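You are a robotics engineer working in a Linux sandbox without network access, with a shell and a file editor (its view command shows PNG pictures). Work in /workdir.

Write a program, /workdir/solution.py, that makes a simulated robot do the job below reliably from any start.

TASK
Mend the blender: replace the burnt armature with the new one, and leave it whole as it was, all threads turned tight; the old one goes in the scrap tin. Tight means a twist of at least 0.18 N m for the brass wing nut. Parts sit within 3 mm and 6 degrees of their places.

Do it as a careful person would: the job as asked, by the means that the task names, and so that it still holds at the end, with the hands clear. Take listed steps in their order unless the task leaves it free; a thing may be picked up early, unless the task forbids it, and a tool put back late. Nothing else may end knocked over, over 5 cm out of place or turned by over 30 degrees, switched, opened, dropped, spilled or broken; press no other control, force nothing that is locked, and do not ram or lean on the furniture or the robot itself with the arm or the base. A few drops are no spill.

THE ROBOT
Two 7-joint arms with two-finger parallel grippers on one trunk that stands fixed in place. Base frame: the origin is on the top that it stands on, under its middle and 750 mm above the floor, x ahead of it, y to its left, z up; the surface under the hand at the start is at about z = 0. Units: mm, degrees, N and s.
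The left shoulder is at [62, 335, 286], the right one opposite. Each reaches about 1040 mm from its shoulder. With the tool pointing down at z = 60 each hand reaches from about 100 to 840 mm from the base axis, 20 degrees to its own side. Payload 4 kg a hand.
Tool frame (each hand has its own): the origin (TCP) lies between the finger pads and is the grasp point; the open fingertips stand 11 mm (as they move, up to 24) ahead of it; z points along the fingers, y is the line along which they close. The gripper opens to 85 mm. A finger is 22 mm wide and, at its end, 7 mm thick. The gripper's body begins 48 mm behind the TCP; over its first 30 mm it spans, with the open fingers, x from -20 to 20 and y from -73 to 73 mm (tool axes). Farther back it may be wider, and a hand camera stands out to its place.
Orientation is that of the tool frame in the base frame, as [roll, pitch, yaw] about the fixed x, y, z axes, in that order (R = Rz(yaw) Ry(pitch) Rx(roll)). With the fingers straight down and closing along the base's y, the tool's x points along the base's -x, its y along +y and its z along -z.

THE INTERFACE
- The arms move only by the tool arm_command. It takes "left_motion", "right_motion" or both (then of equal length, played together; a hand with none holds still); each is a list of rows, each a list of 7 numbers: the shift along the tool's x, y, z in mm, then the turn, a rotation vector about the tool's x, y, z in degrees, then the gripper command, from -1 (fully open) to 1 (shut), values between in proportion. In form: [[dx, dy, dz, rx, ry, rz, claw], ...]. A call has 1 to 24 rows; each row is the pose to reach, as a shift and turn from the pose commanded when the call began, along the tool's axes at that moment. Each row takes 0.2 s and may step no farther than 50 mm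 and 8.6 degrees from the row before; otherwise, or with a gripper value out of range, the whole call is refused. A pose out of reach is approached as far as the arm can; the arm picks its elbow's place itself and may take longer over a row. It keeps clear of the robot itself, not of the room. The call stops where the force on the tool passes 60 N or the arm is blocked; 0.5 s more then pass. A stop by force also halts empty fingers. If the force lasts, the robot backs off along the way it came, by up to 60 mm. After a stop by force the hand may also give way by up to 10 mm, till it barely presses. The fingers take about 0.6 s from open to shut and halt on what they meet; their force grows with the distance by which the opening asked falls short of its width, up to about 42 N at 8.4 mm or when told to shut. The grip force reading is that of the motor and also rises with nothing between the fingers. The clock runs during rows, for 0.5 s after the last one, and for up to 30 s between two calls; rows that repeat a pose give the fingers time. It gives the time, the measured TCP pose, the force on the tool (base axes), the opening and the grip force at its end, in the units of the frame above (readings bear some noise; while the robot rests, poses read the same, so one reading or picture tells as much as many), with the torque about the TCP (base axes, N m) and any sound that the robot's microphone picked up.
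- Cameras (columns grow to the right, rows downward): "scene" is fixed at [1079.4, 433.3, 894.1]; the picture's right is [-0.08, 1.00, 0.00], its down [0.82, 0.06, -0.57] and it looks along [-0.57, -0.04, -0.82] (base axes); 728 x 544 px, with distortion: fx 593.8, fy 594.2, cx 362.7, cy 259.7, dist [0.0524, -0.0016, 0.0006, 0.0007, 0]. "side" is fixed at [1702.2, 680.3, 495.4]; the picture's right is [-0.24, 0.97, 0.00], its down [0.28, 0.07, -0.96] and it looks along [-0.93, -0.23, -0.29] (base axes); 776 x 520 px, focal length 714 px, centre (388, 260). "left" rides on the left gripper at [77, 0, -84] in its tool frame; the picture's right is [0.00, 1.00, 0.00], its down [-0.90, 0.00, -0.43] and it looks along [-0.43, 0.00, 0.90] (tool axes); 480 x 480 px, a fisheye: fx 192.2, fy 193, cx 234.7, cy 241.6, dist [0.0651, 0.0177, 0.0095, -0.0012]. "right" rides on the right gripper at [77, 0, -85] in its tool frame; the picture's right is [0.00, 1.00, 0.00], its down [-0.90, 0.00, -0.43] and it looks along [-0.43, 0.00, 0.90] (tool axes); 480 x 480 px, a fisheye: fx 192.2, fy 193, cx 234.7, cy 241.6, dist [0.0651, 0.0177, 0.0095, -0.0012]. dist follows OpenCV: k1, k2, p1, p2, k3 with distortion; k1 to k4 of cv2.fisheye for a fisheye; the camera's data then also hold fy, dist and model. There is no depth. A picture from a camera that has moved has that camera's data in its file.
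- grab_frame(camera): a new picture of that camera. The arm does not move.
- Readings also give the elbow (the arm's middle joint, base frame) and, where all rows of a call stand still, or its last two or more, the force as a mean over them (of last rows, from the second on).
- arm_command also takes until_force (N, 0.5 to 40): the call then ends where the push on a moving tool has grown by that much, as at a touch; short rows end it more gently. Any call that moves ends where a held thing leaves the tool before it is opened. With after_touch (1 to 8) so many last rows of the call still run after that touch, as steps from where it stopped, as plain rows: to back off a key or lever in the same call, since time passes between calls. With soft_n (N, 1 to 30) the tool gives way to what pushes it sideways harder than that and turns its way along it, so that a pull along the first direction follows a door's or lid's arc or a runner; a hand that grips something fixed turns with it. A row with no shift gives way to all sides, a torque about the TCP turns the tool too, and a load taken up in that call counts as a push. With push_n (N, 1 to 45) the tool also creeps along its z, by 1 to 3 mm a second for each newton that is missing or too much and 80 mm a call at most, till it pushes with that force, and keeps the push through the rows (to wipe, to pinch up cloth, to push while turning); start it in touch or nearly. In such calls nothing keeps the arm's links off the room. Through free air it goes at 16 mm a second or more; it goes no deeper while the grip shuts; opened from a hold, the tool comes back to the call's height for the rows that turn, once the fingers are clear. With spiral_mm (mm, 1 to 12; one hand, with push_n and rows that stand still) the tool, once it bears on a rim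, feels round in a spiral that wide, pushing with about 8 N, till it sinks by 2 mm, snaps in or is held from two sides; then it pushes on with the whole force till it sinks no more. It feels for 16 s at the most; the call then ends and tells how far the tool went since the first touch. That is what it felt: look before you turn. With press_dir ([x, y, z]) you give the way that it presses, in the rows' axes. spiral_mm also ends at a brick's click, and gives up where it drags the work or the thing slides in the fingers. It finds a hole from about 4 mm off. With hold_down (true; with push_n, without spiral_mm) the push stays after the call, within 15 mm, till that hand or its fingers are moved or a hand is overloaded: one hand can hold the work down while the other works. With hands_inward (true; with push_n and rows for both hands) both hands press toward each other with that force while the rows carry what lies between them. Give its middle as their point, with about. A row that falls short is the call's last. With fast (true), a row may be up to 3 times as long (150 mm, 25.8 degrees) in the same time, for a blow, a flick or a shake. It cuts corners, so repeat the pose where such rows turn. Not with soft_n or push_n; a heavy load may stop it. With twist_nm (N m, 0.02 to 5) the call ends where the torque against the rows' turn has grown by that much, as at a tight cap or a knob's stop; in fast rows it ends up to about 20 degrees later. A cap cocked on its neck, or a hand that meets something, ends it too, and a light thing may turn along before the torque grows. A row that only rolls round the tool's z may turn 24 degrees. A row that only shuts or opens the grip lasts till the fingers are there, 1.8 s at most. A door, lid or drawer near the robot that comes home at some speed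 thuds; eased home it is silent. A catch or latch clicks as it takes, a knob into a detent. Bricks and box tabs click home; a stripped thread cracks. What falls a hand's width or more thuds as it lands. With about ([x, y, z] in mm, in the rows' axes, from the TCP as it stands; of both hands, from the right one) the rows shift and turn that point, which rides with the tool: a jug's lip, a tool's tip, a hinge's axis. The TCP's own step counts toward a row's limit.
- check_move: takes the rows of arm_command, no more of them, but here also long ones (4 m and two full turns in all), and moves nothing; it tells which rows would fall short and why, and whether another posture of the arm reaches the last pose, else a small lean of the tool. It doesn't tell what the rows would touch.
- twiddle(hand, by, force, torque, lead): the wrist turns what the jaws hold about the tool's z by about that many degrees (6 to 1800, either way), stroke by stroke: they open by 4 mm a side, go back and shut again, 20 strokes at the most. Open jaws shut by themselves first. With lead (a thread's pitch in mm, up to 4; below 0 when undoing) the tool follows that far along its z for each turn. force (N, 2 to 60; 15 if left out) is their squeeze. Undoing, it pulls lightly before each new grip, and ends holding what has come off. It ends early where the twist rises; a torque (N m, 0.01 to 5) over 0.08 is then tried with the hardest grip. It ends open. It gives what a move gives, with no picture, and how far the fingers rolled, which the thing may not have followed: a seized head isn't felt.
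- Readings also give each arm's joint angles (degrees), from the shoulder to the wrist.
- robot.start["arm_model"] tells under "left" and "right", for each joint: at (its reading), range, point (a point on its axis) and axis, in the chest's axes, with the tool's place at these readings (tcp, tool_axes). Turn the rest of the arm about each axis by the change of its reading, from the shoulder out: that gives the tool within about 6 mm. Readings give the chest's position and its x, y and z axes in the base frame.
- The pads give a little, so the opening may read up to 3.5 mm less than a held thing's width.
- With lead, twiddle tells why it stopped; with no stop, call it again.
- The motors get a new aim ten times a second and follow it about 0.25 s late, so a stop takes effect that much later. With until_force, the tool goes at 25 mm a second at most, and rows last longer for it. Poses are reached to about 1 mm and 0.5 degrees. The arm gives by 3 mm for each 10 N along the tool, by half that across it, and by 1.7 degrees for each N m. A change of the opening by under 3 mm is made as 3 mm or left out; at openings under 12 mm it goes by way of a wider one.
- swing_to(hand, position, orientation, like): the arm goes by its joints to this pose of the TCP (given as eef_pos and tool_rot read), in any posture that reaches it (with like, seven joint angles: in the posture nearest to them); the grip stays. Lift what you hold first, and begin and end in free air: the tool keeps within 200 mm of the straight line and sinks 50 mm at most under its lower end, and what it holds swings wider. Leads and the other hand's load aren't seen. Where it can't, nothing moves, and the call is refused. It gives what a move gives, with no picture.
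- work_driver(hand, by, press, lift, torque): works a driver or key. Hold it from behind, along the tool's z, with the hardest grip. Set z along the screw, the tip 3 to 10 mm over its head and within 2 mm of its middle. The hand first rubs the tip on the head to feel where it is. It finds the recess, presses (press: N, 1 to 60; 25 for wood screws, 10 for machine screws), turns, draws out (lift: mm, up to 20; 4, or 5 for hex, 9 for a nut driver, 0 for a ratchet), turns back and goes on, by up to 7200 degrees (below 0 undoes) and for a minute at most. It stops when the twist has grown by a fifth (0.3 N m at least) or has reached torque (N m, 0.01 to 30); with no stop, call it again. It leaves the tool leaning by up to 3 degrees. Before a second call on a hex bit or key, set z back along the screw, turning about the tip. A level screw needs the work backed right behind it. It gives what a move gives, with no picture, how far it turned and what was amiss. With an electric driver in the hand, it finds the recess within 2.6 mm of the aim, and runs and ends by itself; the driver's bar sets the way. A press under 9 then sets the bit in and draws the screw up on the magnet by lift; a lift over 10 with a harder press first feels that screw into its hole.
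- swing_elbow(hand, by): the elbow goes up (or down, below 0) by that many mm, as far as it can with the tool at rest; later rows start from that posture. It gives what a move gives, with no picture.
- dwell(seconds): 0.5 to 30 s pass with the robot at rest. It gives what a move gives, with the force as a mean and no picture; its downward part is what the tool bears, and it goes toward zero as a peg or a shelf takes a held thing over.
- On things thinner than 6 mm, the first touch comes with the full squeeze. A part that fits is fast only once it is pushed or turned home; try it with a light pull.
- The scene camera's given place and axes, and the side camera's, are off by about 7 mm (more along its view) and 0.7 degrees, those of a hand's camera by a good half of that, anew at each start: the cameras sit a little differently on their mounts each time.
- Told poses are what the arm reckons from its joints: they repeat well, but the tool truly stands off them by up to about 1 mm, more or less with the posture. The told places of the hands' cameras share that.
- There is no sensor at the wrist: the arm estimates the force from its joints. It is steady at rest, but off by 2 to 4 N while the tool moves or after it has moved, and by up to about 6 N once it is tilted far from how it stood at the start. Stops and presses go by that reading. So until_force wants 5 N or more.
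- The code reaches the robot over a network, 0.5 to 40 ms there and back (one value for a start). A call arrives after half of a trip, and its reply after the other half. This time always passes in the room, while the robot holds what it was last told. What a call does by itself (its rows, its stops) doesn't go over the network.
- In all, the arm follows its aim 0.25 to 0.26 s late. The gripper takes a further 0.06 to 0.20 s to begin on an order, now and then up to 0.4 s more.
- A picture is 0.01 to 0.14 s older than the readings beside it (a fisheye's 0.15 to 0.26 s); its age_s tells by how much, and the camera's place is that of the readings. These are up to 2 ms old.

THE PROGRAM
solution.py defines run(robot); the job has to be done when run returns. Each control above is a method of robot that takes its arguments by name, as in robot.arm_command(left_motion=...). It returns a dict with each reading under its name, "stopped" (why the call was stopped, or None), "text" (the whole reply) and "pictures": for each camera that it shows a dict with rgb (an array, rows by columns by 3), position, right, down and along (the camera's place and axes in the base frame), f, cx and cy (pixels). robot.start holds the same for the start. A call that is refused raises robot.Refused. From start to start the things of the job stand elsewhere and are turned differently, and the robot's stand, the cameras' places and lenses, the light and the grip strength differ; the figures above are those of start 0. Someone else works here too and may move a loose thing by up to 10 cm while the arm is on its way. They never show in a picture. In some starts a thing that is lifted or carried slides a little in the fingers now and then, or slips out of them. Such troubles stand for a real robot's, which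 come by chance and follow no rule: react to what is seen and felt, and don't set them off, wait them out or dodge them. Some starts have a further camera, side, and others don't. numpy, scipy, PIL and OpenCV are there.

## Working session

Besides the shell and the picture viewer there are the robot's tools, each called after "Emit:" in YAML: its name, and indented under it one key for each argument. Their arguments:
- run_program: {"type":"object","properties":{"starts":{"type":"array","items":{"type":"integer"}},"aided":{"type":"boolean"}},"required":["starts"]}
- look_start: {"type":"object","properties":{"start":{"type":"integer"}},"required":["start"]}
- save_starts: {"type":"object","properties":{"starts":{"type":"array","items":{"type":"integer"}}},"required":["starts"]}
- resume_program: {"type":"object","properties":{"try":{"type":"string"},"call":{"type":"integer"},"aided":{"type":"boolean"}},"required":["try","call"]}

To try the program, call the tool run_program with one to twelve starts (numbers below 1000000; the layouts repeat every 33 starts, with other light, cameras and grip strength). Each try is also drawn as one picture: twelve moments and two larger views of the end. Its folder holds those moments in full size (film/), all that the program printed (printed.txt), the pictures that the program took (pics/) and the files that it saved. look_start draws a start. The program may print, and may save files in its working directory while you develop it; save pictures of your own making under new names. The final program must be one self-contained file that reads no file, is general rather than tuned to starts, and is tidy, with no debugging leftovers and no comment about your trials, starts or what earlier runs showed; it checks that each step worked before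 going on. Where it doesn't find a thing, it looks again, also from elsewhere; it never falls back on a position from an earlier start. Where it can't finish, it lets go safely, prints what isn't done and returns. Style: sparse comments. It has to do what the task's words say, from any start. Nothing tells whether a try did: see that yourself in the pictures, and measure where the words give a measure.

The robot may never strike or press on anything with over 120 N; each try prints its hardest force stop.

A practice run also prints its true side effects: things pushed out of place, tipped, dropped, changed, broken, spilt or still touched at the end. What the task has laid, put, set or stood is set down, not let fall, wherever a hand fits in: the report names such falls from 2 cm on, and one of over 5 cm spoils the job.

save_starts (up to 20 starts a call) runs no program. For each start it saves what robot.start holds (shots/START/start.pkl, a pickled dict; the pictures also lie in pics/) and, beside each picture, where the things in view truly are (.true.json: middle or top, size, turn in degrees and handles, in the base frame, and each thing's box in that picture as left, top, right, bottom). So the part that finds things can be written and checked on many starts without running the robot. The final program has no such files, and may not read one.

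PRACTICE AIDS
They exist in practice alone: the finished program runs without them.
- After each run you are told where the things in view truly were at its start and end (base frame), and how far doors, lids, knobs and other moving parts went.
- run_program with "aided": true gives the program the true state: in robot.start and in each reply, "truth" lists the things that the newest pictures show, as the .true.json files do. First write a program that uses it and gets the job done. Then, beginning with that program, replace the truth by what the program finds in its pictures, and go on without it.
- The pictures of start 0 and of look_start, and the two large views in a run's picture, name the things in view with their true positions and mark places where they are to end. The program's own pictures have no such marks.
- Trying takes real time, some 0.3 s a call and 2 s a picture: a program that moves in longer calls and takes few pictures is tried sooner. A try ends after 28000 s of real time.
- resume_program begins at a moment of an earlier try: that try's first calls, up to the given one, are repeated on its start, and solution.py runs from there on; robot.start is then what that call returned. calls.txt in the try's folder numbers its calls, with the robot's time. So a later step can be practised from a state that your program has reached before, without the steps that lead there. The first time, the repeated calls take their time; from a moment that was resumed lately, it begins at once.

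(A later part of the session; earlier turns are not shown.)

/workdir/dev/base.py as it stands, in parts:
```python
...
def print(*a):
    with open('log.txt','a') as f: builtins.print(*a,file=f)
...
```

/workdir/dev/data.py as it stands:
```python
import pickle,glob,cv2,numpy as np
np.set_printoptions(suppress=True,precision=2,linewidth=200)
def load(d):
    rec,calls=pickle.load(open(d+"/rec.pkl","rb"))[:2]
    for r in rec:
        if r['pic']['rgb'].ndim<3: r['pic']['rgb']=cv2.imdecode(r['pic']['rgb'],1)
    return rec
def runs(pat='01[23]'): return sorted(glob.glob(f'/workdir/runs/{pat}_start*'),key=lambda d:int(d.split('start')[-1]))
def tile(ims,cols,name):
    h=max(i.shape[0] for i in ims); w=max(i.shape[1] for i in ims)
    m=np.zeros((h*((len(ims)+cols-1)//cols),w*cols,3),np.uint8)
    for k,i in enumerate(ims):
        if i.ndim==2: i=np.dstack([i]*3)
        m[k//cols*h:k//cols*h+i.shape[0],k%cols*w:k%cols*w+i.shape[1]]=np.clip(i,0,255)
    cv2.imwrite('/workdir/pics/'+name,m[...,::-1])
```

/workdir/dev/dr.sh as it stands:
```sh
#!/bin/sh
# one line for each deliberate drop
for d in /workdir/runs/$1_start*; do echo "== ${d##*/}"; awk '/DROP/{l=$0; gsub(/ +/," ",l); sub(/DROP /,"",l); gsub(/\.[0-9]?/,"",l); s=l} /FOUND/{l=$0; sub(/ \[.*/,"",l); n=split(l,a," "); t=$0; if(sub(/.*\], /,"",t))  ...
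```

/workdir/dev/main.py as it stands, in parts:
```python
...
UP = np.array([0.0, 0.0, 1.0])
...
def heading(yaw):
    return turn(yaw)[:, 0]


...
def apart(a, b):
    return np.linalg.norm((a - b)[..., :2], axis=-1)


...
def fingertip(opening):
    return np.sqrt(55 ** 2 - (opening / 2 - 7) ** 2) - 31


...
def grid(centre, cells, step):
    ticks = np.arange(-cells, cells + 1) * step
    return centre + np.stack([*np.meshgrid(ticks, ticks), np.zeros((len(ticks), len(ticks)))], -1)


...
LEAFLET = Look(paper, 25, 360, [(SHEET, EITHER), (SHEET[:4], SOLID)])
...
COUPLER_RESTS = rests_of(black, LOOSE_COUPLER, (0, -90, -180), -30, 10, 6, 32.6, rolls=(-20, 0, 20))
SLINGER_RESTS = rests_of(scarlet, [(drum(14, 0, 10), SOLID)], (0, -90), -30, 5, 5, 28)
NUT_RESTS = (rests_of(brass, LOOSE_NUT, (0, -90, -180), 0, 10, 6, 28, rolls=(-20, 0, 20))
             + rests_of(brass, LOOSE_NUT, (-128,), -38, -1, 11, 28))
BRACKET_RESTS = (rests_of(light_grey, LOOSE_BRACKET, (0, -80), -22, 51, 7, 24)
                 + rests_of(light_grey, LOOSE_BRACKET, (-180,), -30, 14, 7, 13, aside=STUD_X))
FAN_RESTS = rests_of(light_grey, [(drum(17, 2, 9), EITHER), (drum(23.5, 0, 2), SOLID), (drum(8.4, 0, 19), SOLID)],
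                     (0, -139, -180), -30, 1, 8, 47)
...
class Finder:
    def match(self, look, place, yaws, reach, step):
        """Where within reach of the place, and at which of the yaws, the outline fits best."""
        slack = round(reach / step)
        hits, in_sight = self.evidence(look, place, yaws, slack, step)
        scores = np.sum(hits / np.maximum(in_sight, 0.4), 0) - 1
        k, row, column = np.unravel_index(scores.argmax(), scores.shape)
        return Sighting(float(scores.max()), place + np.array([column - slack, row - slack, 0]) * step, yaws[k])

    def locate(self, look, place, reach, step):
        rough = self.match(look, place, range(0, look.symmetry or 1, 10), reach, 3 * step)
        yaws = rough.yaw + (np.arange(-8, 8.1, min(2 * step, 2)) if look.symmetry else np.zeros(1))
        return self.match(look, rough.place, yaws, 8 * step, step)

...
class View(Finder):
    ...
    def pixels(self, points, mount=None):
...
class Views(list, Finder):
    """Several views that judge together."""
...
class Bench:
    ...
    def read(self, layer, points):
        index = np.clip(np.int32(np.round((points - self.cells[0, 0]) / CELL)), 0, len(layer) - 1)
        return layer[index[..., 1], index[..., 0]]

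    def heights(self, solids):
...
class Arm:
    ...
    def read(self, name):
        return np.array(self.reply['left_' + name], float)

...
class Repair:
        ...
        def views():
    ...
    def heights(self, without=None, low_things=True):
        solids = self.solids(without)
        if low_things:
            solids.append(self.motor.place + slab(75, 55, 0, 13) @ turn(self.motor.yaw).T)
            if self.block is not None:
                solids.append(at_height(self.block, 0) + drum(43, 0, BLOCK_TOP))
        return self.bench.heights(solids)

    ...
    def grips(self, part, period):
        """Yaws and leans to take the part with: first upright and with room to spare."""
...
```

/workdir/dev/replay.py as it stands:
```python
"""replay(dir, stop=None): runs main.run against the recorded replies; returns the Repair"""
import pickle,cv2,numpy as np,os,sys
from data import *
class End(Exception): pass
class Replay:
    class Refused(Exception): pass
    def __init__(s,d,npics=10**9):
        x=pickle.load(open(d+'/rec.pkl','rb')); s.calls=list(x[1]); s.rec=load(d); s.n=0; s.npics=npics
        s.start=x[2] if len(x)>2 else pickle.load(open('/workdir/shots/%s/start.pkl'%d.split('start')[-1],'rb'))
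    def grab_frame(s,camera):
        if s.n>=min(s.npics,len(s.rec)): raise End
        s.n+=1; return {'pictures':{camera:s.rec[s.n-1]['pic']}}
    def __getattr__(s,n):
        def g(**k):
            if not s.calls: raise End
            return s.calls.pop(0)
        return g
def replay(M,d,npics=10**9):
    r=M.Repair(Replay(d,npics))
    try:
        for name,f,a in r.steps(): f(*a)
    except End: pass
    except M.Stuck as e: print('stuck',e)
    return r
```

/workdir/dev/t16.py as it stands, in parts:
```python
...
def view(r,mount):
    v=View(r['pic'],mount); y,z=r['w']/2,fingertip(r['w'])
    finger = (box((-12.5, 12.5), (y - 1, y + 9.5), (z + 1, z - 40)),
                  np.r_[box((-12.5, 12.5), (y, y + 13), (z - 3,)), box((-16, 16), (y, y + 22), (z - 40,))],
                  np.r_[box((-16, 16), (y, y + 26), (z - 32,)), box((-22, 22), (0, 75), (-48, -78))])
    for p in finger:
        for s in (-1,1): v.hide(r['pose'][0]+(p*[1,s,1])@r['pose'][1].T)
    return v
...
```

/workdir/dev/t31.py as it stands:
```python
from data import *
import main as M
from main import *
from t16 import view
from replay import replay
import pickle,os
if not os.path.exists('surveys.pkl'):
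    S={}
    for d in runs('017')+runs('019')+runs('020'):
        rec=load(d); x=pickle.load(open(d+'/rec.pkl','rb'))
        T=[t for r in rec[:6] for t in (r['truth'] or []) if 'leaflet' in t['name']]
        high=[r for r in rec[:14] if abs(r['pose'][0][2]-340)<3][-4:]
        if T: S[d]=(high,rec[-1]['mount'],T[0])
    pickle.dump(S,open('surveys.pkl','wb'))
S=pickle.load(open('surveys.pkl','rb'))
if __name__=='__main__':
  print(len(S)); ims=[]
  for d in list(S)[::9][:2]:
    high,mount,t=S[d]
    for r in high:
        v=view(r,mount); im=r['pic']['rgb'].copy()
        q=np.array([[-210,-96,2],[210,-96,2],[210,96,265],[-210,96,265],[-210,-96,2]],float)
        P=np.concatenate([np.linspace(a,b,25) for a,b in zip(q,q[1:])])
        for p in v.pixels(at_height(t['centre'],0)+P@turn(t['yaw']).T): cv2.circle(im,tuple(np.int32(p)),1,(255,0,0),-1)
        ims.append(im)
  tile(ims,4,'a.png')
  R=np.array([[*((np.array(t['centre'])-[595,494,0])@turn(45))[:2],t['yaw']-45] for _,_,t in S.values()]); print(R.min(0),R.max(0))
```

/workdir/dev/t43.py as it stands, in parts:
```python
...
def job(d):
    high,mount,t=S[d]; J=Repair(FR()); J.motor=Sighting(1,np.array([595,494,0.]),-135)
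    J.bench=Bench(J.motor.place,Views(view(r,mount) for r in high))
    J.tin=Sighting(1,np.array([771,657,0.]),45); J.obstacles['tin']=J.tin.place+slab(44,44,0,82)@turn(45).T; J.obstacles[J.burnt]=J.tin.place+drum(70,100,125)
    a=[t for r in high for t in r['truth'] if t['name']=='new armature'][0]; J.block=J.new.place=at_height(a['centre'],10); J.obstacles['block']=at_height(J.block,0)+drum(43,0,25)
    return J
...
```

Emit:
run_program:
  starts: [16,18,19,20,21,23]
  aided: true

```text
start 16: the program ran to its end; ended at 748 s after 415 calls; force stops 0; side effects: none; picture: runs/027_start16/film.png
truly, at the start (base frame, mm): new armature middle [471.0, 243.0, 78.0], turned 60.0 degrees; cream cooling fan middle [595.0, 494.0, 106.0], turned 45.0 degrees; top bracket middle [595.0, 494.0, 108.0], turned 45.0 degrees; red water slinger middle [595.0, 494.0, 138.0], turned 45.0 degrees; black jar coupler middle [595.0, 494.0, 155.0], turned 45.0 degrees; brass wing nut middle [571.0, 470.0, 132.0], turned 45.0 degrees; brass wing nut middle [619.0, 518.0, 132.0], turned 45.0 degrees; burnt armature middle [595.0, 494.0, 90.0], turned 45.0 degrees; mixer tray top [771.0, 657.0, 4.0], turned 45.0 degrees; wooden armature block middle [471.0, 243.0, 12.0], turned 60.0 degrees; blender leaflet middle [508.0, 728.0, 133.0], turned 31.0 degrees; blender motor frame middle [595.0, 494.0, 69.0], turned 45.0 degrees
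truly, at the end (base frame, mm): new armature middle [469.0, 242.0, 78.0], turned 59.0 degrees; cream cooling fan middle [595.0, 494.0, 106.0], turned 45.0 degrees; top bracket middle [612.0, 333.0, 11.0], turned 23.0 degrees; red water slinger middle [480.0, 529.0, 5.0], turned 135.0 degrees; black jar coupler middle [655.0, 394.0, 12.0], turned -45.0 degrees; brass wing nut middle [180.0, 509.0, 6.0], turned -63.0 degrees; brass wing nut middle [515.0, 287.0, 8.0], turned 54.0 degrees; burnt armature middle [595.0, 494.0, 90.0], turned 45.0 degrees; mixer tray top [771.0, 657.0, 4.0], turned 45.0 degrees; wooden armature block middle [469.0, 242.0, 12.0], turned 59.0 degrees; blender motor frame middle [595.0, 494.0, 69.0], turned 45.0 degrees
The blender is mended.

start 18: the program ran to its end; ended at 1882 s after 968 calls; force stops 0; side effects: none; picture: runs/027_start18/film.png
truly, at the start (base frame, mm): new armature middle [508.0, 256.0, 78.0], turned 36.0 degrees; cream cooling fan middle [595.0, 494.0, 106.0], turned 45.0 degrees; top bracket middle [595.0, 494.0, 108.0], turned 45.0 degrees; red water slinger middle [595.0, 494.0, 138.0], turned 45.0 degrees; black jar coupler middle [595.0, 494.0, 155.0], turned 45.0 degrees; brass wing nut middle [571.0, 470.0, 132.0], turned 45.0 degrees; brass wing nut middle [619.0, 518.0, 132.0], turned 45.0 degrees; burnt armature middle [595.0, 494.0, 90.0], turned 45.0 degrees; mixer tray top [771.0, 657.0, 4.0], turned 45.0 degrees; wooden armature block middle [508.0, 256.0, 12.0], turned 36.0 degrees; blender leaflet middle [396.0, 671.0, 133.0], turned 50.0 degrees
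truly, at the end (base frame, mm): new armature middle [508.0, 256.0, 78.0], turned 36.0 degrees; cream cooling fan middle [595.0, 495.0, 106.0], turned 45.0 degrees; top bracket middle [257.0, 190.0, 11.0], turned 179.0 degrees; red water slinger middle [655.0, 394.0, 5.0], turned -45.0 degrees; black jar coupler middle [529.0, 589.0, 12.0], turned 135.0 degrees; brass wing nut middle [636.0, 318.0, 8.0], turned -48.0 degrees; brass wing nut middle [475.0, 283.0, 6.0], turned -82.0 degrees; burnt armature middle [595.0, 494.0, 90.0], turned 45.0 degrees; mixer tray top [771.0, 657.0, 4.0], turned 45.0 degrees; wooden armature block middle [508.0, 256.0, 12.0], turned 36.0 degrees; blender motor frame middle [595.0, 494.0, 69.0], turned 45.0 degrees
The blender is mended.

start 19: the program ran to its end; ended at 2009 s after 1857 calls; force stops 0; side effects: none; picture: runs/027_start19/film.png
truly, at the start (base frame, mm): new armature middle [438.0, 292.0, 78.0], turned 15.0 degrees; cream cooling fan middle [595.0, 494.0, 106.0], turned 45.0 degrees; top bracket middle [595.0, 494.0, 108.0], turned 45.0 degrees; red water slinger middle [595.0, 494.0, 138.0], turned 45.0 degrees; black jar coupler middle [595.0, 494.0, 155.0], turned 45.0 degrees; brass wing nut middle [571.0, 470.0, 132.0], turned 45.0 degrees; brass wing nut middle [619.0, 518.0, 132.0], turned 45.0 degrees; burnt armature middle [595.0, 494.0, 90.0], turned 45.0 degrees; mixer tray top [771.0, 657.0, 4.0], turned 45.0 degrees; blender leaflet middle [384.0, 742.0, 133.0], turned 53.0 degrees; blender motor frame middle [595.0, 494.0, 69.0], turned 45.0 degrees; wooden armature block middle [438.0, 292.0, 12.0], turned 15.0 degrees
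truly, at the end (base frame, mm): new armature middle [438.0, 292.0, 78.0], turned 15.0 degrees; cream cooling fan middle [595.0, 495.0, 106.0], turned 45.0 degrees; top bracket middle [562.0, 317.0, 24.0], turned 17.0 degrees; red water slinger middle [651.0, 395.0, 5.0], turned -45.0 degrees; black jar coupler middle [513.0, 575.0, 12.0], turned 135.0 degrees; brass wing nut middle [325.0, 394.0, 6.0], turned -114.0 degrees; brass wing nut middle [319.0, 445.0, 6.0], turned -118.0 degrees; burnt armature middle [595.0, 494.0, 90.0], turned 45.0 degrees; mixer tray top [771.0, 657.0, 4.0], turned 45.0 degrees; wooden armature block middle [438.0, 292.0, 12.0], turned 15.0 degrees; blender motor frame middle [595.0, 494.0, 69.0], turned 45.0 degrees
The blender is mended.

start 20: the program ran to its end; ended at 1919 s after 962 calls; force stops 0; side effects: none; picture: runs/027_start20/film.png
truly, at the start (base frame, mm): new armature middle [518.0, 237.0, 78.0], turned 41.0 degrees; cream cooling fan middle [595.0, 494.0, 106.0], turned 45.0 degrees; top bracket middle [595.0, 494.0, 108.0], turned 45.0 degrees; red water slinger middle [595.0, 494.0, 138.0], turned 45.0 degrees; black jar coupler middle [595.0, 494.0, 155.0], turned 45.0 degrees; brass wing nut middle [571.0, 470.0, 132.0], turned 45.0 degrees; brass wing nut middle [619.0, 518.0, 132.0], turned 45.0 degrees; burnt armature middle [595.0, 494.0, 90.0], turned 45.0 degrees; mixer tray top [771.0, 657.0, 4.0], turned 45.0 degrees; blender leaflet middle [337.0, 663.0, 133.0], turned 66.0 degrees; blender motor frame middle [595.0, 494.0, 69.0], turned 45.0 degrees; wooden armature block middle [518.0, 237.0, 12.0], turned 41.0 degrees
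truly, at the end (base frame, mm): new armature middle [518.0, 237.0, 78.0], turned 41.0 degrees; cream cooling fan middle [594.0, 495.0, 106.0], turned 45.0 degrees; top bracket middle [641.0, 434.0, 16.0], turned 61.0 degrees; red water slinger middle [680.0, 375.0, 5.0], turned -60.0 degrees; black jar coupler middle [509.0, 575.0, 12.0], turned 135.0 degrees; brass wing nut middle [519.0, 378.0, 6.0], turned -103.0 degrees; brass wing nut middle [437.0, 476.0, 8.0], turned -124.0 degrees; burnt armature middle [594.0, 495.0, 90.0], turned 45.0 degrees; mixer tray top [771.0, 657.0, 4.0], turned 45.0 degrees; blender leaflet middle [337.0, 663.0, 133.0], turned 66.0 degrees; blender motor frame middle [594.0, 494.0, 69.0], turned 45.0 degrees; wooden armature block middle [518.0, 237.0, 12.0], turned 41.0 degrees
The blender is mended.

start 21: the program ran to its end; ended at 1734 s after 806 calls; force stops 0; side effects: mixer nut on the floor; picture: runs/027_start21/film.png
truly, at the start (base frame, mm): new armature middle [408.0, 347.0, 78.0], turned 72.0 degrees; cream cooling fan middle [595.0, 494.0, 106.0], turned 45.0 degrees; top bracket middle [595.0, 494.0, 108.0], turned 45.0 degrees; red water slinger middle [595.0, 494.0, 138.0], turned 45.0 degrees; black jar coupler middle [595.0, 494.0, 155.0], turned 45.0 degrees; brass wing nut middle [571.0, 470.0, 132.0], turned 45.0 degrees; brass wing nut middle [619.0, 518.0, 132.0], turned 45.0 degrees; burnt armature middle [595.0, 494.0, 90.0], turned 45.0 degrees; mixer tray top [771.0, 657.0, 4.0], turned 45.0 degrees; blender leaflet middle [471.0, 657.0, 133.0], turned 42.0 degrees; wooden armature block middle [408.0, 347.0, 12.0], turned 72.0 degrees; blender motor frame middle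 [595.0, 494.0, 69.0], turned 45.0 degrees
truly, at the end (base frame, mm): new armature middle [408.0, 347.0, 78.0], turned 72.0 degrees; cream cooling fan middle [594.0, 494.0, 106.0], turned 45.0 degrees; top bracket middle [564.0, 426.0, 15.0], turned -40.0 degrees; red water slinger middle [580.0, 349.0, 5.0], turned 45.0 degrees; black jar coupler middle [655.0, 395.0, 12.0], turned -45.0 degrees; brass wing nut middle [320.0, 316.0, 6.0], turned 20.0 degrees; brass wing nut middle [449.0, -975.0, -742.0], turned 137.0 degrees; burnt armature middle [595.0, 494.0, 90.0], turned 45.0 degrees; mixer tray top [771.0, 657.0, 4.0], turned 45.0 degrees; blender leaflet middle [400.0, 725.0, 133.0], turned 35.0 degrees
The blender is mended.

start 23: the program ran to its end; ended at 425 s after 652 calls; force stops 0; side effects: none; picture: runs/027_start23/film.png
truly, at the start (base frame, mm): new armature middle [562.0, 294.0, 78.0], turned 44.0 degrees; cream cooling fan middle [595.0, 494.0, 106.0], turned 45.0 degrees; top bracket middle [595.0, 494.0, 108.0], turned 45.0 degrees; red water slinger middle [595.0, 494.0, 138.0], turned 45.0 degrees; black jar coupler middle [595.0, 494.0, 155.0], turned 45.0 degrees; brass wing nut middle [571.0, 470.0, 132.0], turned 45.0 degrees; brass wing nut middle [619.0, 518.0, 132.0], turned 45.0 degrees; burnt armature middle [595.0, 494.0, 90.0], turned 45.0 degrees; mixer tray top [771.0, 657.0, 4.0], turned 45.0 degrees; blender motor frame middle [595.0, 494.0, 69.0], turned 45.0 degrees; blender leaflet middle [368.0, 714.0, 133.0], turned 43.0 degrees; wooden armature block middle [562.0, 294.0, 12.0], turned 44.0 degrees
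truly, at the end (base frame, mm): new armature middle [562.0, 294.0, 78.0], turned 44.0 degrees; cream cooling fan middle [595.0, 495.0, 106.0], turned 45.0 degrees; top bracket middle [596.0, 495.0, 108.0], turned 45.0 degrees; red water slinger middle [651.0, 394.0, 5.0], turned -45.0 degrees; black jar coupler middle [510.0, 569.0, 12.0], turned 135.0 degrees; brass wing nut middle [538.0, 470.0, 16.0], turned -126.0 degrees; brass wing nut middle [620.0, 519.0, 132.0], turned 45.0 degrees; burnt armature middle [596.0, 495.0, 90.0], turned 45.0 degrees; mixer tray top [771.0, 657.0, 4.0], turned 45.0 degrees; blender motor frame middle [596.0, 495.0, 69.0], turned 45.0 degrees; blender leaflet middle [368.0, 714.0, 133.0], turned 43.0 degrees; wooden armature block middle [562.0, 294.0, 12.0], turned 44.0 degrees; scrap tin middle [771.0, 657.0, 40.0], turned 45.0 degrees
Stopped: the hand cannot get at the first wing nut. Not done: take off the first wing nut; take off the second wing nut; take off the top bracket; d; d; d; d; d; d; d; d; d; d; d.
```

```bash
cd /workdir; dev/dr.sh 027 | grep -v "^ => ok" | sed 's/ x \[[^]]*\]//' | cut -c1-170 | awk '/==/{printf "\n%s:",$2; next} {printf "%s;",$0}' | sed 's/ => ok//g; s/first //g; s/second //g'; echo; grep -c leant runs/027*/log.txt | tr '\n' ' '
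```

```text
027_start16: 462 nut 180/0 => FAILED nut a part has slipped out of the fingers [([180, 509, 6], 90), ([450, 464, 8], 0)]; 541 nut 0; => FAILED bracket a part has slipped out of the fingers [([612, 333, 11], 80)]; 626 nut 0; 682 nut 128/90 => FAILED nut a part has slipped out of the fingers [([180, 509, 6], 90), ([515, 287, 8], 0)];
027_start18: 470 nut 0/90 => FAILED nut the hand cannot get at the nut [([414, 428, 6], 90), ([580, 350, 8], 0)]; 534 nut 0; 588 bracket => FAILED bracket the bracket is nowhere to be seen [([257, 190, 11], 80)];1358 nut 128 128 90 0;1661 nut 128 0;1835 nut 0;
027_start19: 470 nut 128/0 0; 604 nut 128 90 0; 850 bracket 180 80 80 0;1170 nut 90 0;1300 nut => FAILED nut the nut is nowhere to be seen [([602, 324, 8], 0), ([359, 423, 6], 128)];1558 bracket 80 0;1723 nut 90 => FAILED nut a part has slipped out of the fingers [([325, 394, 6], 90), ([380, 404, 7], 90)];1800 bracket 80 80 0;
027_start20: 456 nut 90 0; 587 nut 0 0; 717 bracket 80 80 0; 950 nut 0 0;1179 nut => FAILED nut the nut is nowhere to be seen [([584, 639, 8], 0), ([414, 368, 6], 90)];1426 bracket 80/97 => FAILED bracket a part has slipped out of the fingers [([641, 434, 16], 75)];1520 nut 90 0;1666 nut 90 90 90 0;
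027_start21: 449 nut 0 0; 573 nut 128 0; 706 bracket 80/96 80/99 80/99 80/98 80/98 80/97 80/97 80/97 80/98 => FAILED bracket the bracket could not be stood up [([564, 426, 15], 93)];1398 nut 128 => FAILED nut the hand cannot get at the nut [([320, 316, 6], 128), ([532, 289, 8], 0)];1466 nut => FAILED nut the nut is nowhere to be seen [([320, 316, 6], 128), ([449, -975, -742], 0)];
027_start23:
runs/027_start16/log.txt:0 runs/027_start18/log.txt:0 runs/027_start19/log.txt:0 runs/027_start20/log.txt:0 runs/027_start21/log.txt:0 runs/027_start23/log.txt:0 
```

```bash
cd /workdir && f(){ sed -n "/^ *$2\..*DROP/,/RESULT/p" runs/027_start$1/log.txt | sed 's/  */ /g; s/\[ /[/g; s/ \]/]/g; s/arm_c //'; }; f 18 470 | grep "FOUND\|search\|check" | cut -c1-200 | head; f 21 1398 | grep "FOUND\|search\|check " | cut -c1-200| head -5; echo; f 19 1300 | grep "search" | cut -c1-230 | sed 's/(brass[a-z,]*)//' | head -3;  f 20 1179 | grep "search" | cut -c1-230 | sed 's/(brass[a-z,]*)//'| head -3; echo; f 16 462 | grep -A12 FOUND | cut -c1-120; f 21 706 | grep -m1 -A12 FOUND | cut -c1-120
```

```text
 476.6 = check_motor True
 483.0 = search (brass,brass,brass,brass,brass) [364.7 423.6 0.] 240 1 (<0.63 [406.7 418.6 0.] 230.0>,<0.30 [296.7 705.6 0.] 310.0>,<0.26 [393.7 525.6 0.] 115.0>,<0.25 [417.7 560.6 0.] 140.0>)
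 506.4 FOUND first wing nut 0 [406.7 427.1 0.] 125 TRUE [([414.0, 428.0, 6.0], 90)]
1410.5 = search (brass,brass,brass,brass,brass) [495.7 316.8 0.] 240 1 (<0.67 [324.7 309.8 0.] 295.0>,<0.26 [457.7 517.8 0.] 130.0>)
1436.9 FOUND first wing nut -128 [322.2 308.8 0.] -71 TRUE [([320.0, 316.0, 6.0], 128)]

1312.2 = search  [384.1 473.9 0.] 240 1 ()
1319.1 = search  [384.1 473.9 0.] 400 1 (<0.55 [360.1 413.9 0.] 70.0>,<0.29 [332.1 777.9 0.] 210.0>,<0.29 [183.1 871.9 0.] 60.0>,<0.28 [360.1 782.9 0.] 300.0>,<0.27 [439.1 886.9 0.] -5.0>)
1406.6 = search  [384.1 473.9 0.] 400 1 (<0.44 [728.1 854.9 0.] 225.0>,<0.32 [757.1 833.9 0.] 45.0>,<0.32 [784.1 798.9 0.] 225.0>,<0.28 [362.1 800.9 0.] 290.0>)
1191.5 = search  [397.9 419.1 0.] 240 1 (<0.59 [419.9 375.1 0.] 165.0>,<0.31 [193.9 677.1 0.] 345.0>,<0.29 [364.9 345.1 0.] 65.0>,<0.27 [387.9 554.1 0.] 155.0>)
1267.0 = search  [397.9 419.1 0.] 400 1 (<0.55 [419.9 375.1 0.] 100.0>,<0.42 [125.9 717.1 0.] 5.0>,<0.34 [360.9 350.1 0.] 65.0>,<0.33 [124.9 739.1 0.] 70.0>,<0.27 [279.9 671.1 0.] 30.0>)
1282.5 = search  [397.9 419.1 0.] 400 1 (<0.35 [724.9 855.1 0.] 225.0>,<0.29 [432.9 650.1 0.] 155.0>,<0.28 [789.9 806.1 0.] 250.0>,<0.28 [330.9 433.1 0.] 120.0>)

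 497.6 FOUND first wing nut -180 [414.3 494.1 0.] 142 TRUE [([413.0, 494.0, 8.0], 180), ([450.0, 464.0, 8.0], 0)]
 497.6 = plan_turn first wing nut (142.00,[-0. -0. 0.])
 497.6 > seize first wing nut 142.00 [-0. -0. 0.]
 500.9 . #267 [397.9 510. 236.2] y-45 F [0.8 0. 0.1] Tz -0.1 w 44.4 g0 
 506.2 . #268 [414.3 494.5 178.4] y-218 F [1.1 1.6 -1.7] Tz 0.05 w 44.4 g0 
 507.7 . #269 [414.9 494. 68.9] y-218 F [-2.1 0.5 2.3] Tz 0.07 w 44.4 g0 
 510.8 . #270 [414.5 494.6 24.3] y-218 F [1.5 0.2 0.9] Tz 0.04 w 44.4 g0 
 511.9 . #271 [414.8 493.9 24.6] y-218 F [1.2 1.2 1.4] Tz 0.06 w 29.1 g33 
 514.2 . #272 [414.6 494.3 69.9] y-218 F [0.4 0.4 -0.4] Tz -0.24 w 29.1 g33 
 514.2 = seize True
 514.2 > lay_down first wing nut True
 514.2 ? check every row is in reach
 514.2 = free_spot first wing nut (((197.04,[18.2 -59.3 0.])),((167.04,[-13.9 -60.4 0.])),((227.04,[45.4 -42.3 0.])),((1
 755.0 FOUND top bracket -80 [521.5 427.3 0.] -309 TRUE [([538.0, 448.0, 15.0], 96)]
 755.0 ? check every row is in reach
 755.0 = plan_grip top bracket (-309.00,[6.7 -4.4 0.])
 755.0 > seize top bracket -309.00 [6.7 -4.4 0.]
 760.8 . #398 [497.6 459.2 147.9] y-45 F [0.2 -1.3 0.3] Tz 0.03 w 40.0 g0 
 766.1 . #399 [512. 437.5 200.3] y-208 F [0.4 -1.9 -1.2] Tz 0.05 w 40.0 g0 
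 770.2 . #400 [519.2 425. 76.2] y-309 F [-0.2 -0.7 -0.4] Tz 0.09 w 40.0 g0 
 772.9 . #401 [519.6 423.8 47.7] y-309 F [-1.4 -1.8 2.3] Tz -0.06 w 40.0 g0 STOP
 774.0 . #402 [519.4 424.4 46.5] y-309 F [0.6 -1.6 2.1] Tz 0.06 w 0.0 g29 
 776.0 . #403 [519. 424.9 91.9] y-309 F [0.8 -0.3 0.1] Tz 0.06 w 40.0 g0 
 776.0 = seize False
 776.0 > find top bracket
 777.5 . #404 [519.1 425.1 199.3] y-309 F [-0.6 -0.9 -0.4] Tz -0.09 w 40.0 g0 
```

```bash
cd /workdir/dev && cat > t50.py <<'EOF'
from data import *
from main import *
from t16 import view
ims=[]
for s,t0,p in ((18,483,(414,428)),(19,1319,(359,423)),(20,1191.5,(414,368))):
    rec=[r for r in load(f'/workdir/runs/027_start{s}') if r['t']>t0+1][:4]
    V=Views(view(r,r['mount']) for r in rec); P=np.array([*p,0.])
    print(s,[r['pose'][0].round() for r in rec],np.round([V.locate(r.look,P,25,0.5).score for r in NUT_RESTS],2))
    for v,r in zip(V,rec):
        c=v.pixels(P+6*UP); im=cv2.getRectSubPix(r['pic']['rgb'],(120,120),tuple(map(float,c))); ims.append(cv2.resize(im,None,fx=2.2,fy=2.2,interpolation=cv2.INTER_CUBIC))
tile(ims,4,'a.png')
EOF
python t50.py; for s in 18 21; do grep "= touch" ../runs/027_start$s/log.txt | head -5 | sed 's/.*\[//; s/\].*//' | tr '\n' ';'; echo; done
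```

```text
18 [array([391., 435., 236.]), array([423., 434., 151.]), array([423., 402., 151.]), array([393., 400., 236.])] [0.35 0.38 0.43 0.43 0.35 0.4 ]
19 [array([346., 396.,  76.]), array([376., 398.,  91.]), array([376., 430., 236.]), array([344., 430., 235.])] [0.29 0.29 0.3  0.27 0.3  0.34]
20 [array([403., 391., 236.]), array([436., 391., 236.]), array([436., 359., 151.]), array([404., 359., 221.])] [0.26 0.23 0.24 0.25 0.23 0.24]
529.7 589.   26.5;654.7 394.   25.5;489.7 399.   26.5;579.7 349.   26.5;394.7 389.   56. ;
654.9 394.3  26.5;579.9 349.3  25.5;509.9 324.3  26.5;554.9 274.3  26.5;464.9 434.3  56. ;
```

View /workdir/pics/a.png

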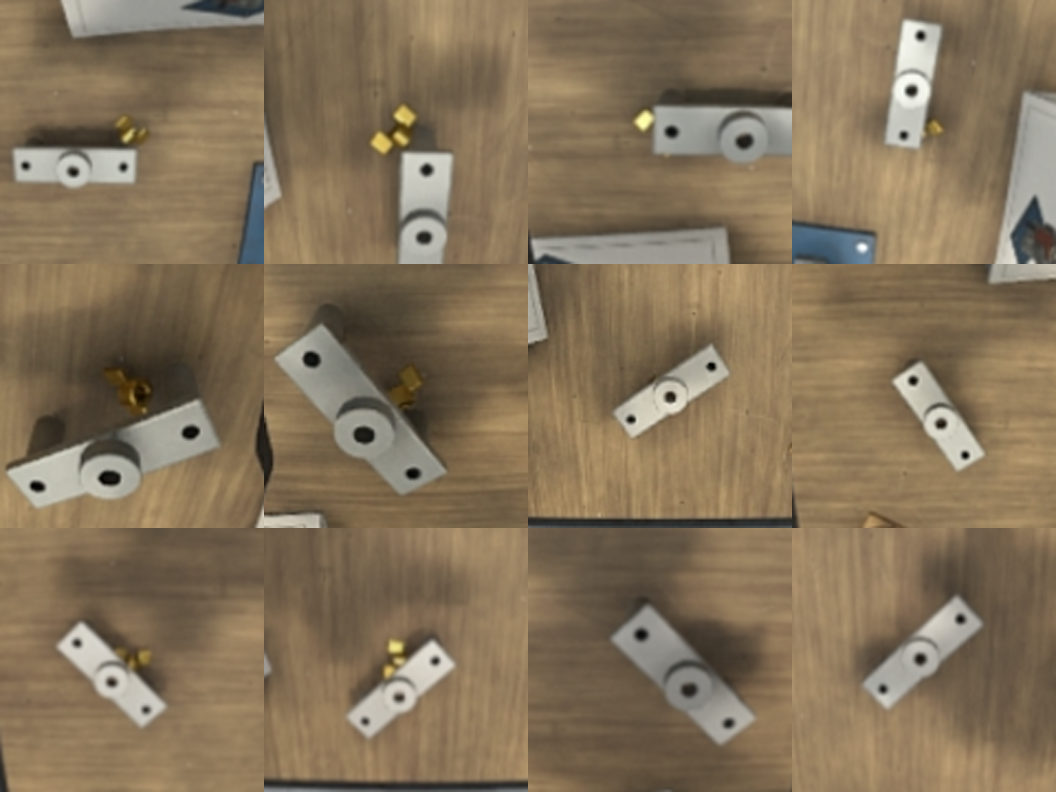

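```bash
cd /workdir/dev && python - <<'EOF'
from main import *
for n,R in dict(c=COUPLER_RESTS,s=SLINGER_RESTS,n=NUT_RESTS,b=BRACKET_RESTS,f=FAN_RESTS).items(): print(n,[(r.tilt,round(r.grip-fingertip(r.width),1),round(r.height)) for r in R])
EOF
cd ..; f(){ sed -n "/^ *$2\..*DROP/,/RESULT/p" runs/027_start$1/log.txt | sed 's/  */ /g; s/\[ /[/g; s/ \]/]/g; s/arm_c //'; }; f 21 1398 | grep -B12 -A4 FOUND | grep -v pic | cut -c1-100 | tail -9; grep "FOUND" runs/027_start21/log.txt | sed 's/  */ /g' | cut -c1-120 | sed -n '4,8p;13p'; f 16 462 | grep -A8 "> lay_down" | cut -c1-150 | tail -6;  f 16 682 | grep -A14 "FOUND" | cut -c1-150 | grep -v "free_spot\|check\|plan"; f 19 1723 | grep -B5 -m1 EXC | cut -c1-150
```

```text
c [(0, np.float64(4.0), 24), (-90, np.float64(9.9), 32), (-90, np.float64(10.0), 32), (-90, np.float64(9.9), 32), (-180, np.float64(8.0), 24)]
s [(0, np.float64(0.0), 10), (-90, np.float64(9.0), 28)]
n [(0, np.float64(4.0), 16), (-90, np.float64(0.6), 13), (-90, np.float64(0.6), 13), (-90, np.float64(0.6), 13), (-180, np.float64(-0.5), 16), (-128, np.float64(0.4), 16)]
b [(0, np.float64(44.0), 49), (-80, np.float64(8.4), 26), (-180, np.float64(28.0), 49)]
f [(0, np.float64(-7.0), 19), (-139, np.float64(11.1), 35), (-180, np.float64(10.0), 19)]
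1430.9 . #667 [340.5 293.4 165.8] y-225 F [0.3 -0.4 -1.1] Tz -0.26 w 85.1 g0 
1431.8 . #668 [340.7 293.4 166.3] y-225 F [0.3 -0.5 -0.9] Tz -0.25 w 85.1 g0 
1436.0 . #670 [308.6 293.6 110.8] y-315 F [0.2 -0.9 -0.5] Tz -0.18 w 85.1 g0 
1436.9 . #671 [307.8 294. 111.2] y-315 F [0.4 -1.5 -0.3] Tz -0.14 w 85.1 g0 
1436.9 FOUND first wing nut -128 [322.2 308.8 0.] -71 TRUE [([320.0, 316.0, 6.0], 128)]
1436.9 EXC stand_up Stuck('the hand cannot get at the first wing nut')
1436.9 EXC retrieve Stuck('the hand cannot get at the first wing nut')
1436.9 > withdraw 
1440.8 . #673 [307.8 294. 111.1] y-315 F [0.3 -1.3 -0.7] Tz -0.15 w 85.1 g0 
 680.7 FOUND second wing nut 0 [532.4 289.3 0. ] 3 TRUE [([532.0, 289.0, 8.0], 0)]
 755.0 FOUND top bracket -80 [521.5 427.3 0. ] -309 TRUE [([538.0, 448.0, 15.0], 96)]
 821.1 FOUND top bracket -80 [517.5 433.8 8. ] -316 TRUE [([537.0, 452.0, 16.0], 99)]
 919.1 FOUND top bracket -80 [518. 432.3 8. ] -316 TRUE [([537.0, 451.0, 16.0], 99)]
1009.3 FOUND top bracket -80 [526. 422.8 8. ] -315 TRUE [([545.0, 441.0, 15.0], 98)]
1352.9 FOUND top bracket -80 [543. 406.3 0. ] -314 TRUE [([562.0, 425.0, 15.0], 98)]
 519.3 . #274 [404.3 415.9 200.3] y-144 F [0.3 1.3 -0.5] Tz -0.04 w 0.0 g27 STOP !! ['heard: thud', 'stopped in row 23 (left hand): the held thing lef
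 519.3 EXC lay_down Slipped('a part has slipped out of the fingers')
 519.3 EXC stand_up Slipped('a part has slipped out of the fingers')
 519.3 EXC retrieve Slipped('a part has slipped out of the fingers')
 519.3 > withdraw 
 520.2 . #275 [404.3 415.8 200.3] y-144 F [0.3 1.5 0.] Tz -0.03 w 9.9 g0 
 717.8 FOUND second wing nut -128 [504. 276.5 0.] 416 TRUE [([499.0, 272.0, 6.0], 90)]
 717.8 > seize second wing nut 236.00 [-15.9 1.9 0.]
 724.4 . #402 [484.2 254. 105.7] y-315 F [-0.7 1.3 0.1] Tz 0.09 w 43.5 g0 
 729.7 . #403 [500.3 276.3 199.9] y-168 F [0.2 -1.7 -0.5] Tz -0.1 w 43.5 g0 
 732.6 . #404 [504.7 282.9 74.6] y-125 F [-1.5 0.7 0.2] Tz 0.02 w 43.5 g0 
 735.7 . #405 [505.5 283.5 29.4] y-125 F [-0.2 -0.6 -0.5] Tz -0.02 w 43.5 g0 
 736.9 . #406 [507.1 283.9 36.3] y-125 F [-1.3 1.7 10.2] Tz -0.23 w 15.6 g34 
 738.9 . #407 [504.8 283.1 74.8] y-125 F [0.5 -1.2 -1.2] Tz -0.3 w 0.0 g25 STOP !! ['stopped in row 8 (left hand): the held thing left the tool; the c
 738.9 EXC seize Slipped('a part has slipped out of the fingers')
 738.9 EXC stand_up Slipped('a part has slipped out of the fingers')
 738.9 EXC retrieve Slipped('a part has slipped out of the fingers')
 738.9 > withdraw 
 740.1 . #408 [504.9 283.1 74.6] y-126 F [0.1 -0.9 -0.9] Tz -0.31 w 9.9 g0 
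 743.8 . #409 [505.2 283.4 300.5] y-126 F [0.9 0.8 -1.4] Tz -0.22 w 9.9 g0 
1764.6 . #1747 [332.6 437.1 91.2] y-45 F [1.4 0.1 0.7] Tz 0.16 w 42.9 g0 
1769.0 . #1748 [358.1 421.8 70.7] y-109 F [2.8 -0.3 -0.1] Tz 0.3 w 42.9 g0 
1772.1 . #1749 [358.5 421. 25.8] y-109 F [1. -0.1 0.7] Tz 0.2 w 42.9 g0 
1773.2 . #1750 [358.6 421.1 26.] y-109 F [1.3 -0.8 2.3] Tz 0.09 w 15.5 g40 
1775.0 . #1751 [358.2 421.5 64.3] y-109 F [1.6 1. 2.2] Tz -0.04 w 0.0 g31 STOP !! ['stopped in row 7 (left hand): the held thing left the tool; the co
1775.0 EXC seize Slipped('a part has slipped out of the fingers')
```

```bash
cd /workdir/dev && cat > t51.py <<'EOF'
from t43 import *
d='/workdir/runs/027_start21'; rec=load(d)
high=[r for r in rec[:14] if abs(r['pose'][0][2]-340)<3][-4:]; S[d]=(high,rec[-1]['mount'],None)
J=job(d); p=J.nuts[0]; p.place=np.array([322.2,308.8,0]); p.yaw=-71
for rest,per in ((NUT_RESTS[-1],180),(NUT_RESTS[-1]._replace(opening=43,grip=NUT_RESTS[-1].grip+2),15)):
    p.rest=rest; print(next(J.grips(p,per),None), rest.radius)
H=J.heights(p); print(J.block, J.bench.read(H,grid(p.place,5,25)).round())
EOF
python t51.py; grep -n "RESULT\|DROP" ../runs/027_start21/log.txt | sed 's/  */ /g' | cut -c1-100 | sed -n 5,9p
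```

```text
None 14.7
(np.float64(-311.0), array([-5.18,  6.09,  0.  ])) 14.7
[408. 347.  10.] [[236. 211. 186. 162. 137. 112.  87.  63.  38.  13.   0.]
 [211. 186. 162. 137. 112.  87.  63.  38.  13.   0.   0.]
 [186. 162. 137. 112.  87.  63.  38.  13.   0.   0.   0.]
 [162. 137. 112.  87.  63.  38.  13.   0.   0.   0.   0.]
 [137. 112.  87.  63.  38.  13.   0.   0.   0.   0.   0.]
 [112.  87.  63.  38.  13.   0.   0.   0.  25.  25.   0.]
 [ 87.  63.  38.  13.   0.   0.   0.  25. 146. 146.  25.]
 [ 63.  38.  13.   0.   0.   0.   0.  25. 146. 146.  25.]
 [ 38.  13.   0.   0.   0.   0.   0.   0.  25.  25.   0.]
 [ 13.   0.   0.   0.   0.   0.   0.   0.   0.   0.   0.]
 [  0.   0.   0.   0.   0.   0.   0.   0.   0.   0.   0.]]
513: 706.7 DROP top bracket x [485. 315.3 228. ]
838:1381.0 RESULT FAILED top bracket the top bracket could not be stood up [([564.0, 426.0, 15.0], 9
855:1398.8 DROP first wing nut x [495.6 316.7 200. ]
891:1445.5 RESULT FAILED first wing nut the hand cannot get at the first wing nut [([320.0, 316.0, 6
909:1466.4 DROP second wing nut x [485.1 319.1 200. ]
```

```bash
cd /workdir/dev && cat > t52.py <<'EOF'
from t31 import *
import sys
def cands(views,centre):
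    out=[]
    for yaw in range(0,360,45):
        l=views.match(LEAFLET, centre + 290 * heading(yaw + 90), yaw + np.arange(-20, 21, 10), 130, 10); out.append(l)
    return out
if __name__=='__main__':
  rec=load('/workdir/runs/027_start21'); last=None
  for r in rec:
    for t in r['truth'] or []:
        if 'leaflet' in t['name']:
            if t['centre']!=last: last=t['centre']; print(r['t'],last,t['yaw'],r['tag'][:50],'prev',globals().get('prev'))
            prev=r['t']
  for d in runs('022')+runs('023')+runs('026')+runs('027'):
    if d in S: continue
    rec=pickle.load(open(d+'/rec.pkl','rb'))[0]; T=[t for r in rec[:12] for t in (r['truth'] or []) if 'leaflet' in t['name']]
    high=[r for r in rec[:14] if abs(r['pose'][0][2]-340)<3][-4:]
    for r in high: r['pic']['rgb']=cv2.imdecode(r['pic']['rgb'],1)
    if T: S[d]=(high,rec[-1]['mount'],T[0])
  pickle.dump(S,open('surveys.pkl','wb'))
  for d,(high,mount,t) in S.items():
    C=cands(Views(view(r,mount) for r in high),np.array([595,494,0.])); T=np.array(t['centre'])
    good=max([c.score for c in C if apart(c.place,T)<80],default=0); bad=max(c.score for c in C if apart(c.place,T)>250)
    print(d.split('start')[1],'%.2f/%.2f'%(good,bad),end='  ')
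EOF
python t52.py
```

```text
9.1 [471.0, 657.0, 133.0] 42.0 find_motor  / measure_motor <0.54 [585.5 489.5   0 prev None
1488.0 [470.0, 659.0, 133.0] 41.0 retrieve second wing nut / stand_up second wing nu prev 1478.1
1499.2 [468.0, 661.0, 133.0] 41.0 retrieve second wing nut / stand_up second wing nu prev 1493.3
1507.7 [458.0, 670.0, 133.0] 39.0 retrieve second wing nut / stand_up second wing nu prev 1499.2
1543.6 [458.0, 671.0, 133.0] 39.0 retrieve second wing nut / stand_up second wing nu prev 1538.1
1549.3 [452.0, 682.0, 133.0] 42.0 retrieve second wing nut / stand_up second wing nu prev 1543.6
1556.0 [451.0, 684.0, 133.0] 42.0 retrieve second wing nut / stand_up second wing nu prev 1549.3
1592.2 [449.0, 685.0, 133.0] 42.0 retrieve second wing nut / stand_up second wing nu prev 1586.3
1598.0 [447.0, 688.0, 133.0] 41.0 retrieve second wing nut / stand_up second wing nu prev 1592.2
1606.7 [446.0, 688.0, 133.0] 41.0 retrieve second wing nut / stand_up second wing nu prev 1598.0
1634.5 [435.0, 701.0, 133.0] 38.0 retrieve second wing nut / stand_up second wing nu prev 1628.6
1640.3 [435.0, 702.0, 133.0] 37.0 retrieve second wing nut / stand_up second wing nu prev 1634.5
1676.3 [424.0, 716.0, 133.0] 41.0 retrieve second wing nut / stand_up second wing nu prev 1670.0
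1682.5 [423.0, 716.0, 133.0] 41.0 retrieve second wing nut / stand_up second wing nu prev 1676.3
1706.7 [400.0, 725.0, 133.0] 35.0 retrieve second wing nut / stand_up second wing nu prev 1691.0
17 0.79/0.63  18 0.76/0.56  19 0.82/0.62  20 0.80/0.53  21 0.69/0.68  22 0.80/0.61  23 0.82/0.59  24 0.75/0.51  25 0.79/0.62  26 0.79/0.58  27 0.80/0.52  28 0.78/0.50  0 0.81/0.43  1 0.80/0.56  2 0.81/0.48  3 0.84/0.53  4 0.69/0.65  5 0.83/0.51  6 0.70/0.42  7 0.75/0.65  29 0.74/0.65  30 0.73/0.65  31 0.68/0.66  32 0.81/0.65  17 0.79/0.64  22 0.81/0.61  24 0.75/0.50  25 0.77/0.61  100 0.80/0.59  101 0.81/0.60  102 0.84/0.59  103 0.70/0.61  104 0.83/0.55  105 0.70/0.48  106 0.77/0.61  107 0.76/0.57  17 0.79/0.62  22 0.81/0.62  24 0.75/0.50  25 0.78/0.62  30 0.73/0.64  100 0.80/0.58  103 0.69/0.60  104 0.84/0.55  108 0.79/0.60  109 0.81/0.48  110 0.77/0.55  111 0.73/0.61  0 0.81/0.42  1 0.80/0.56  2 0.82/0.48  3 0.84/0.52  4 0.69/0.65  5 0.83/0.51  6 0.70/0.41  7 0.76/0.65  8 0.79/0.61  9 0.80/0.63  10 0.81/0.49  11 0.76/0.64  12 0.74/0.64  13 0.83/0.55  14 0.83/0.64  15 0.74/0.59  16 0.71/0.58  18 0.75/0.56  19 0.82/0.63  20 0.80/0.55  21 0.67/0.68  23 0.85/0.62  
```

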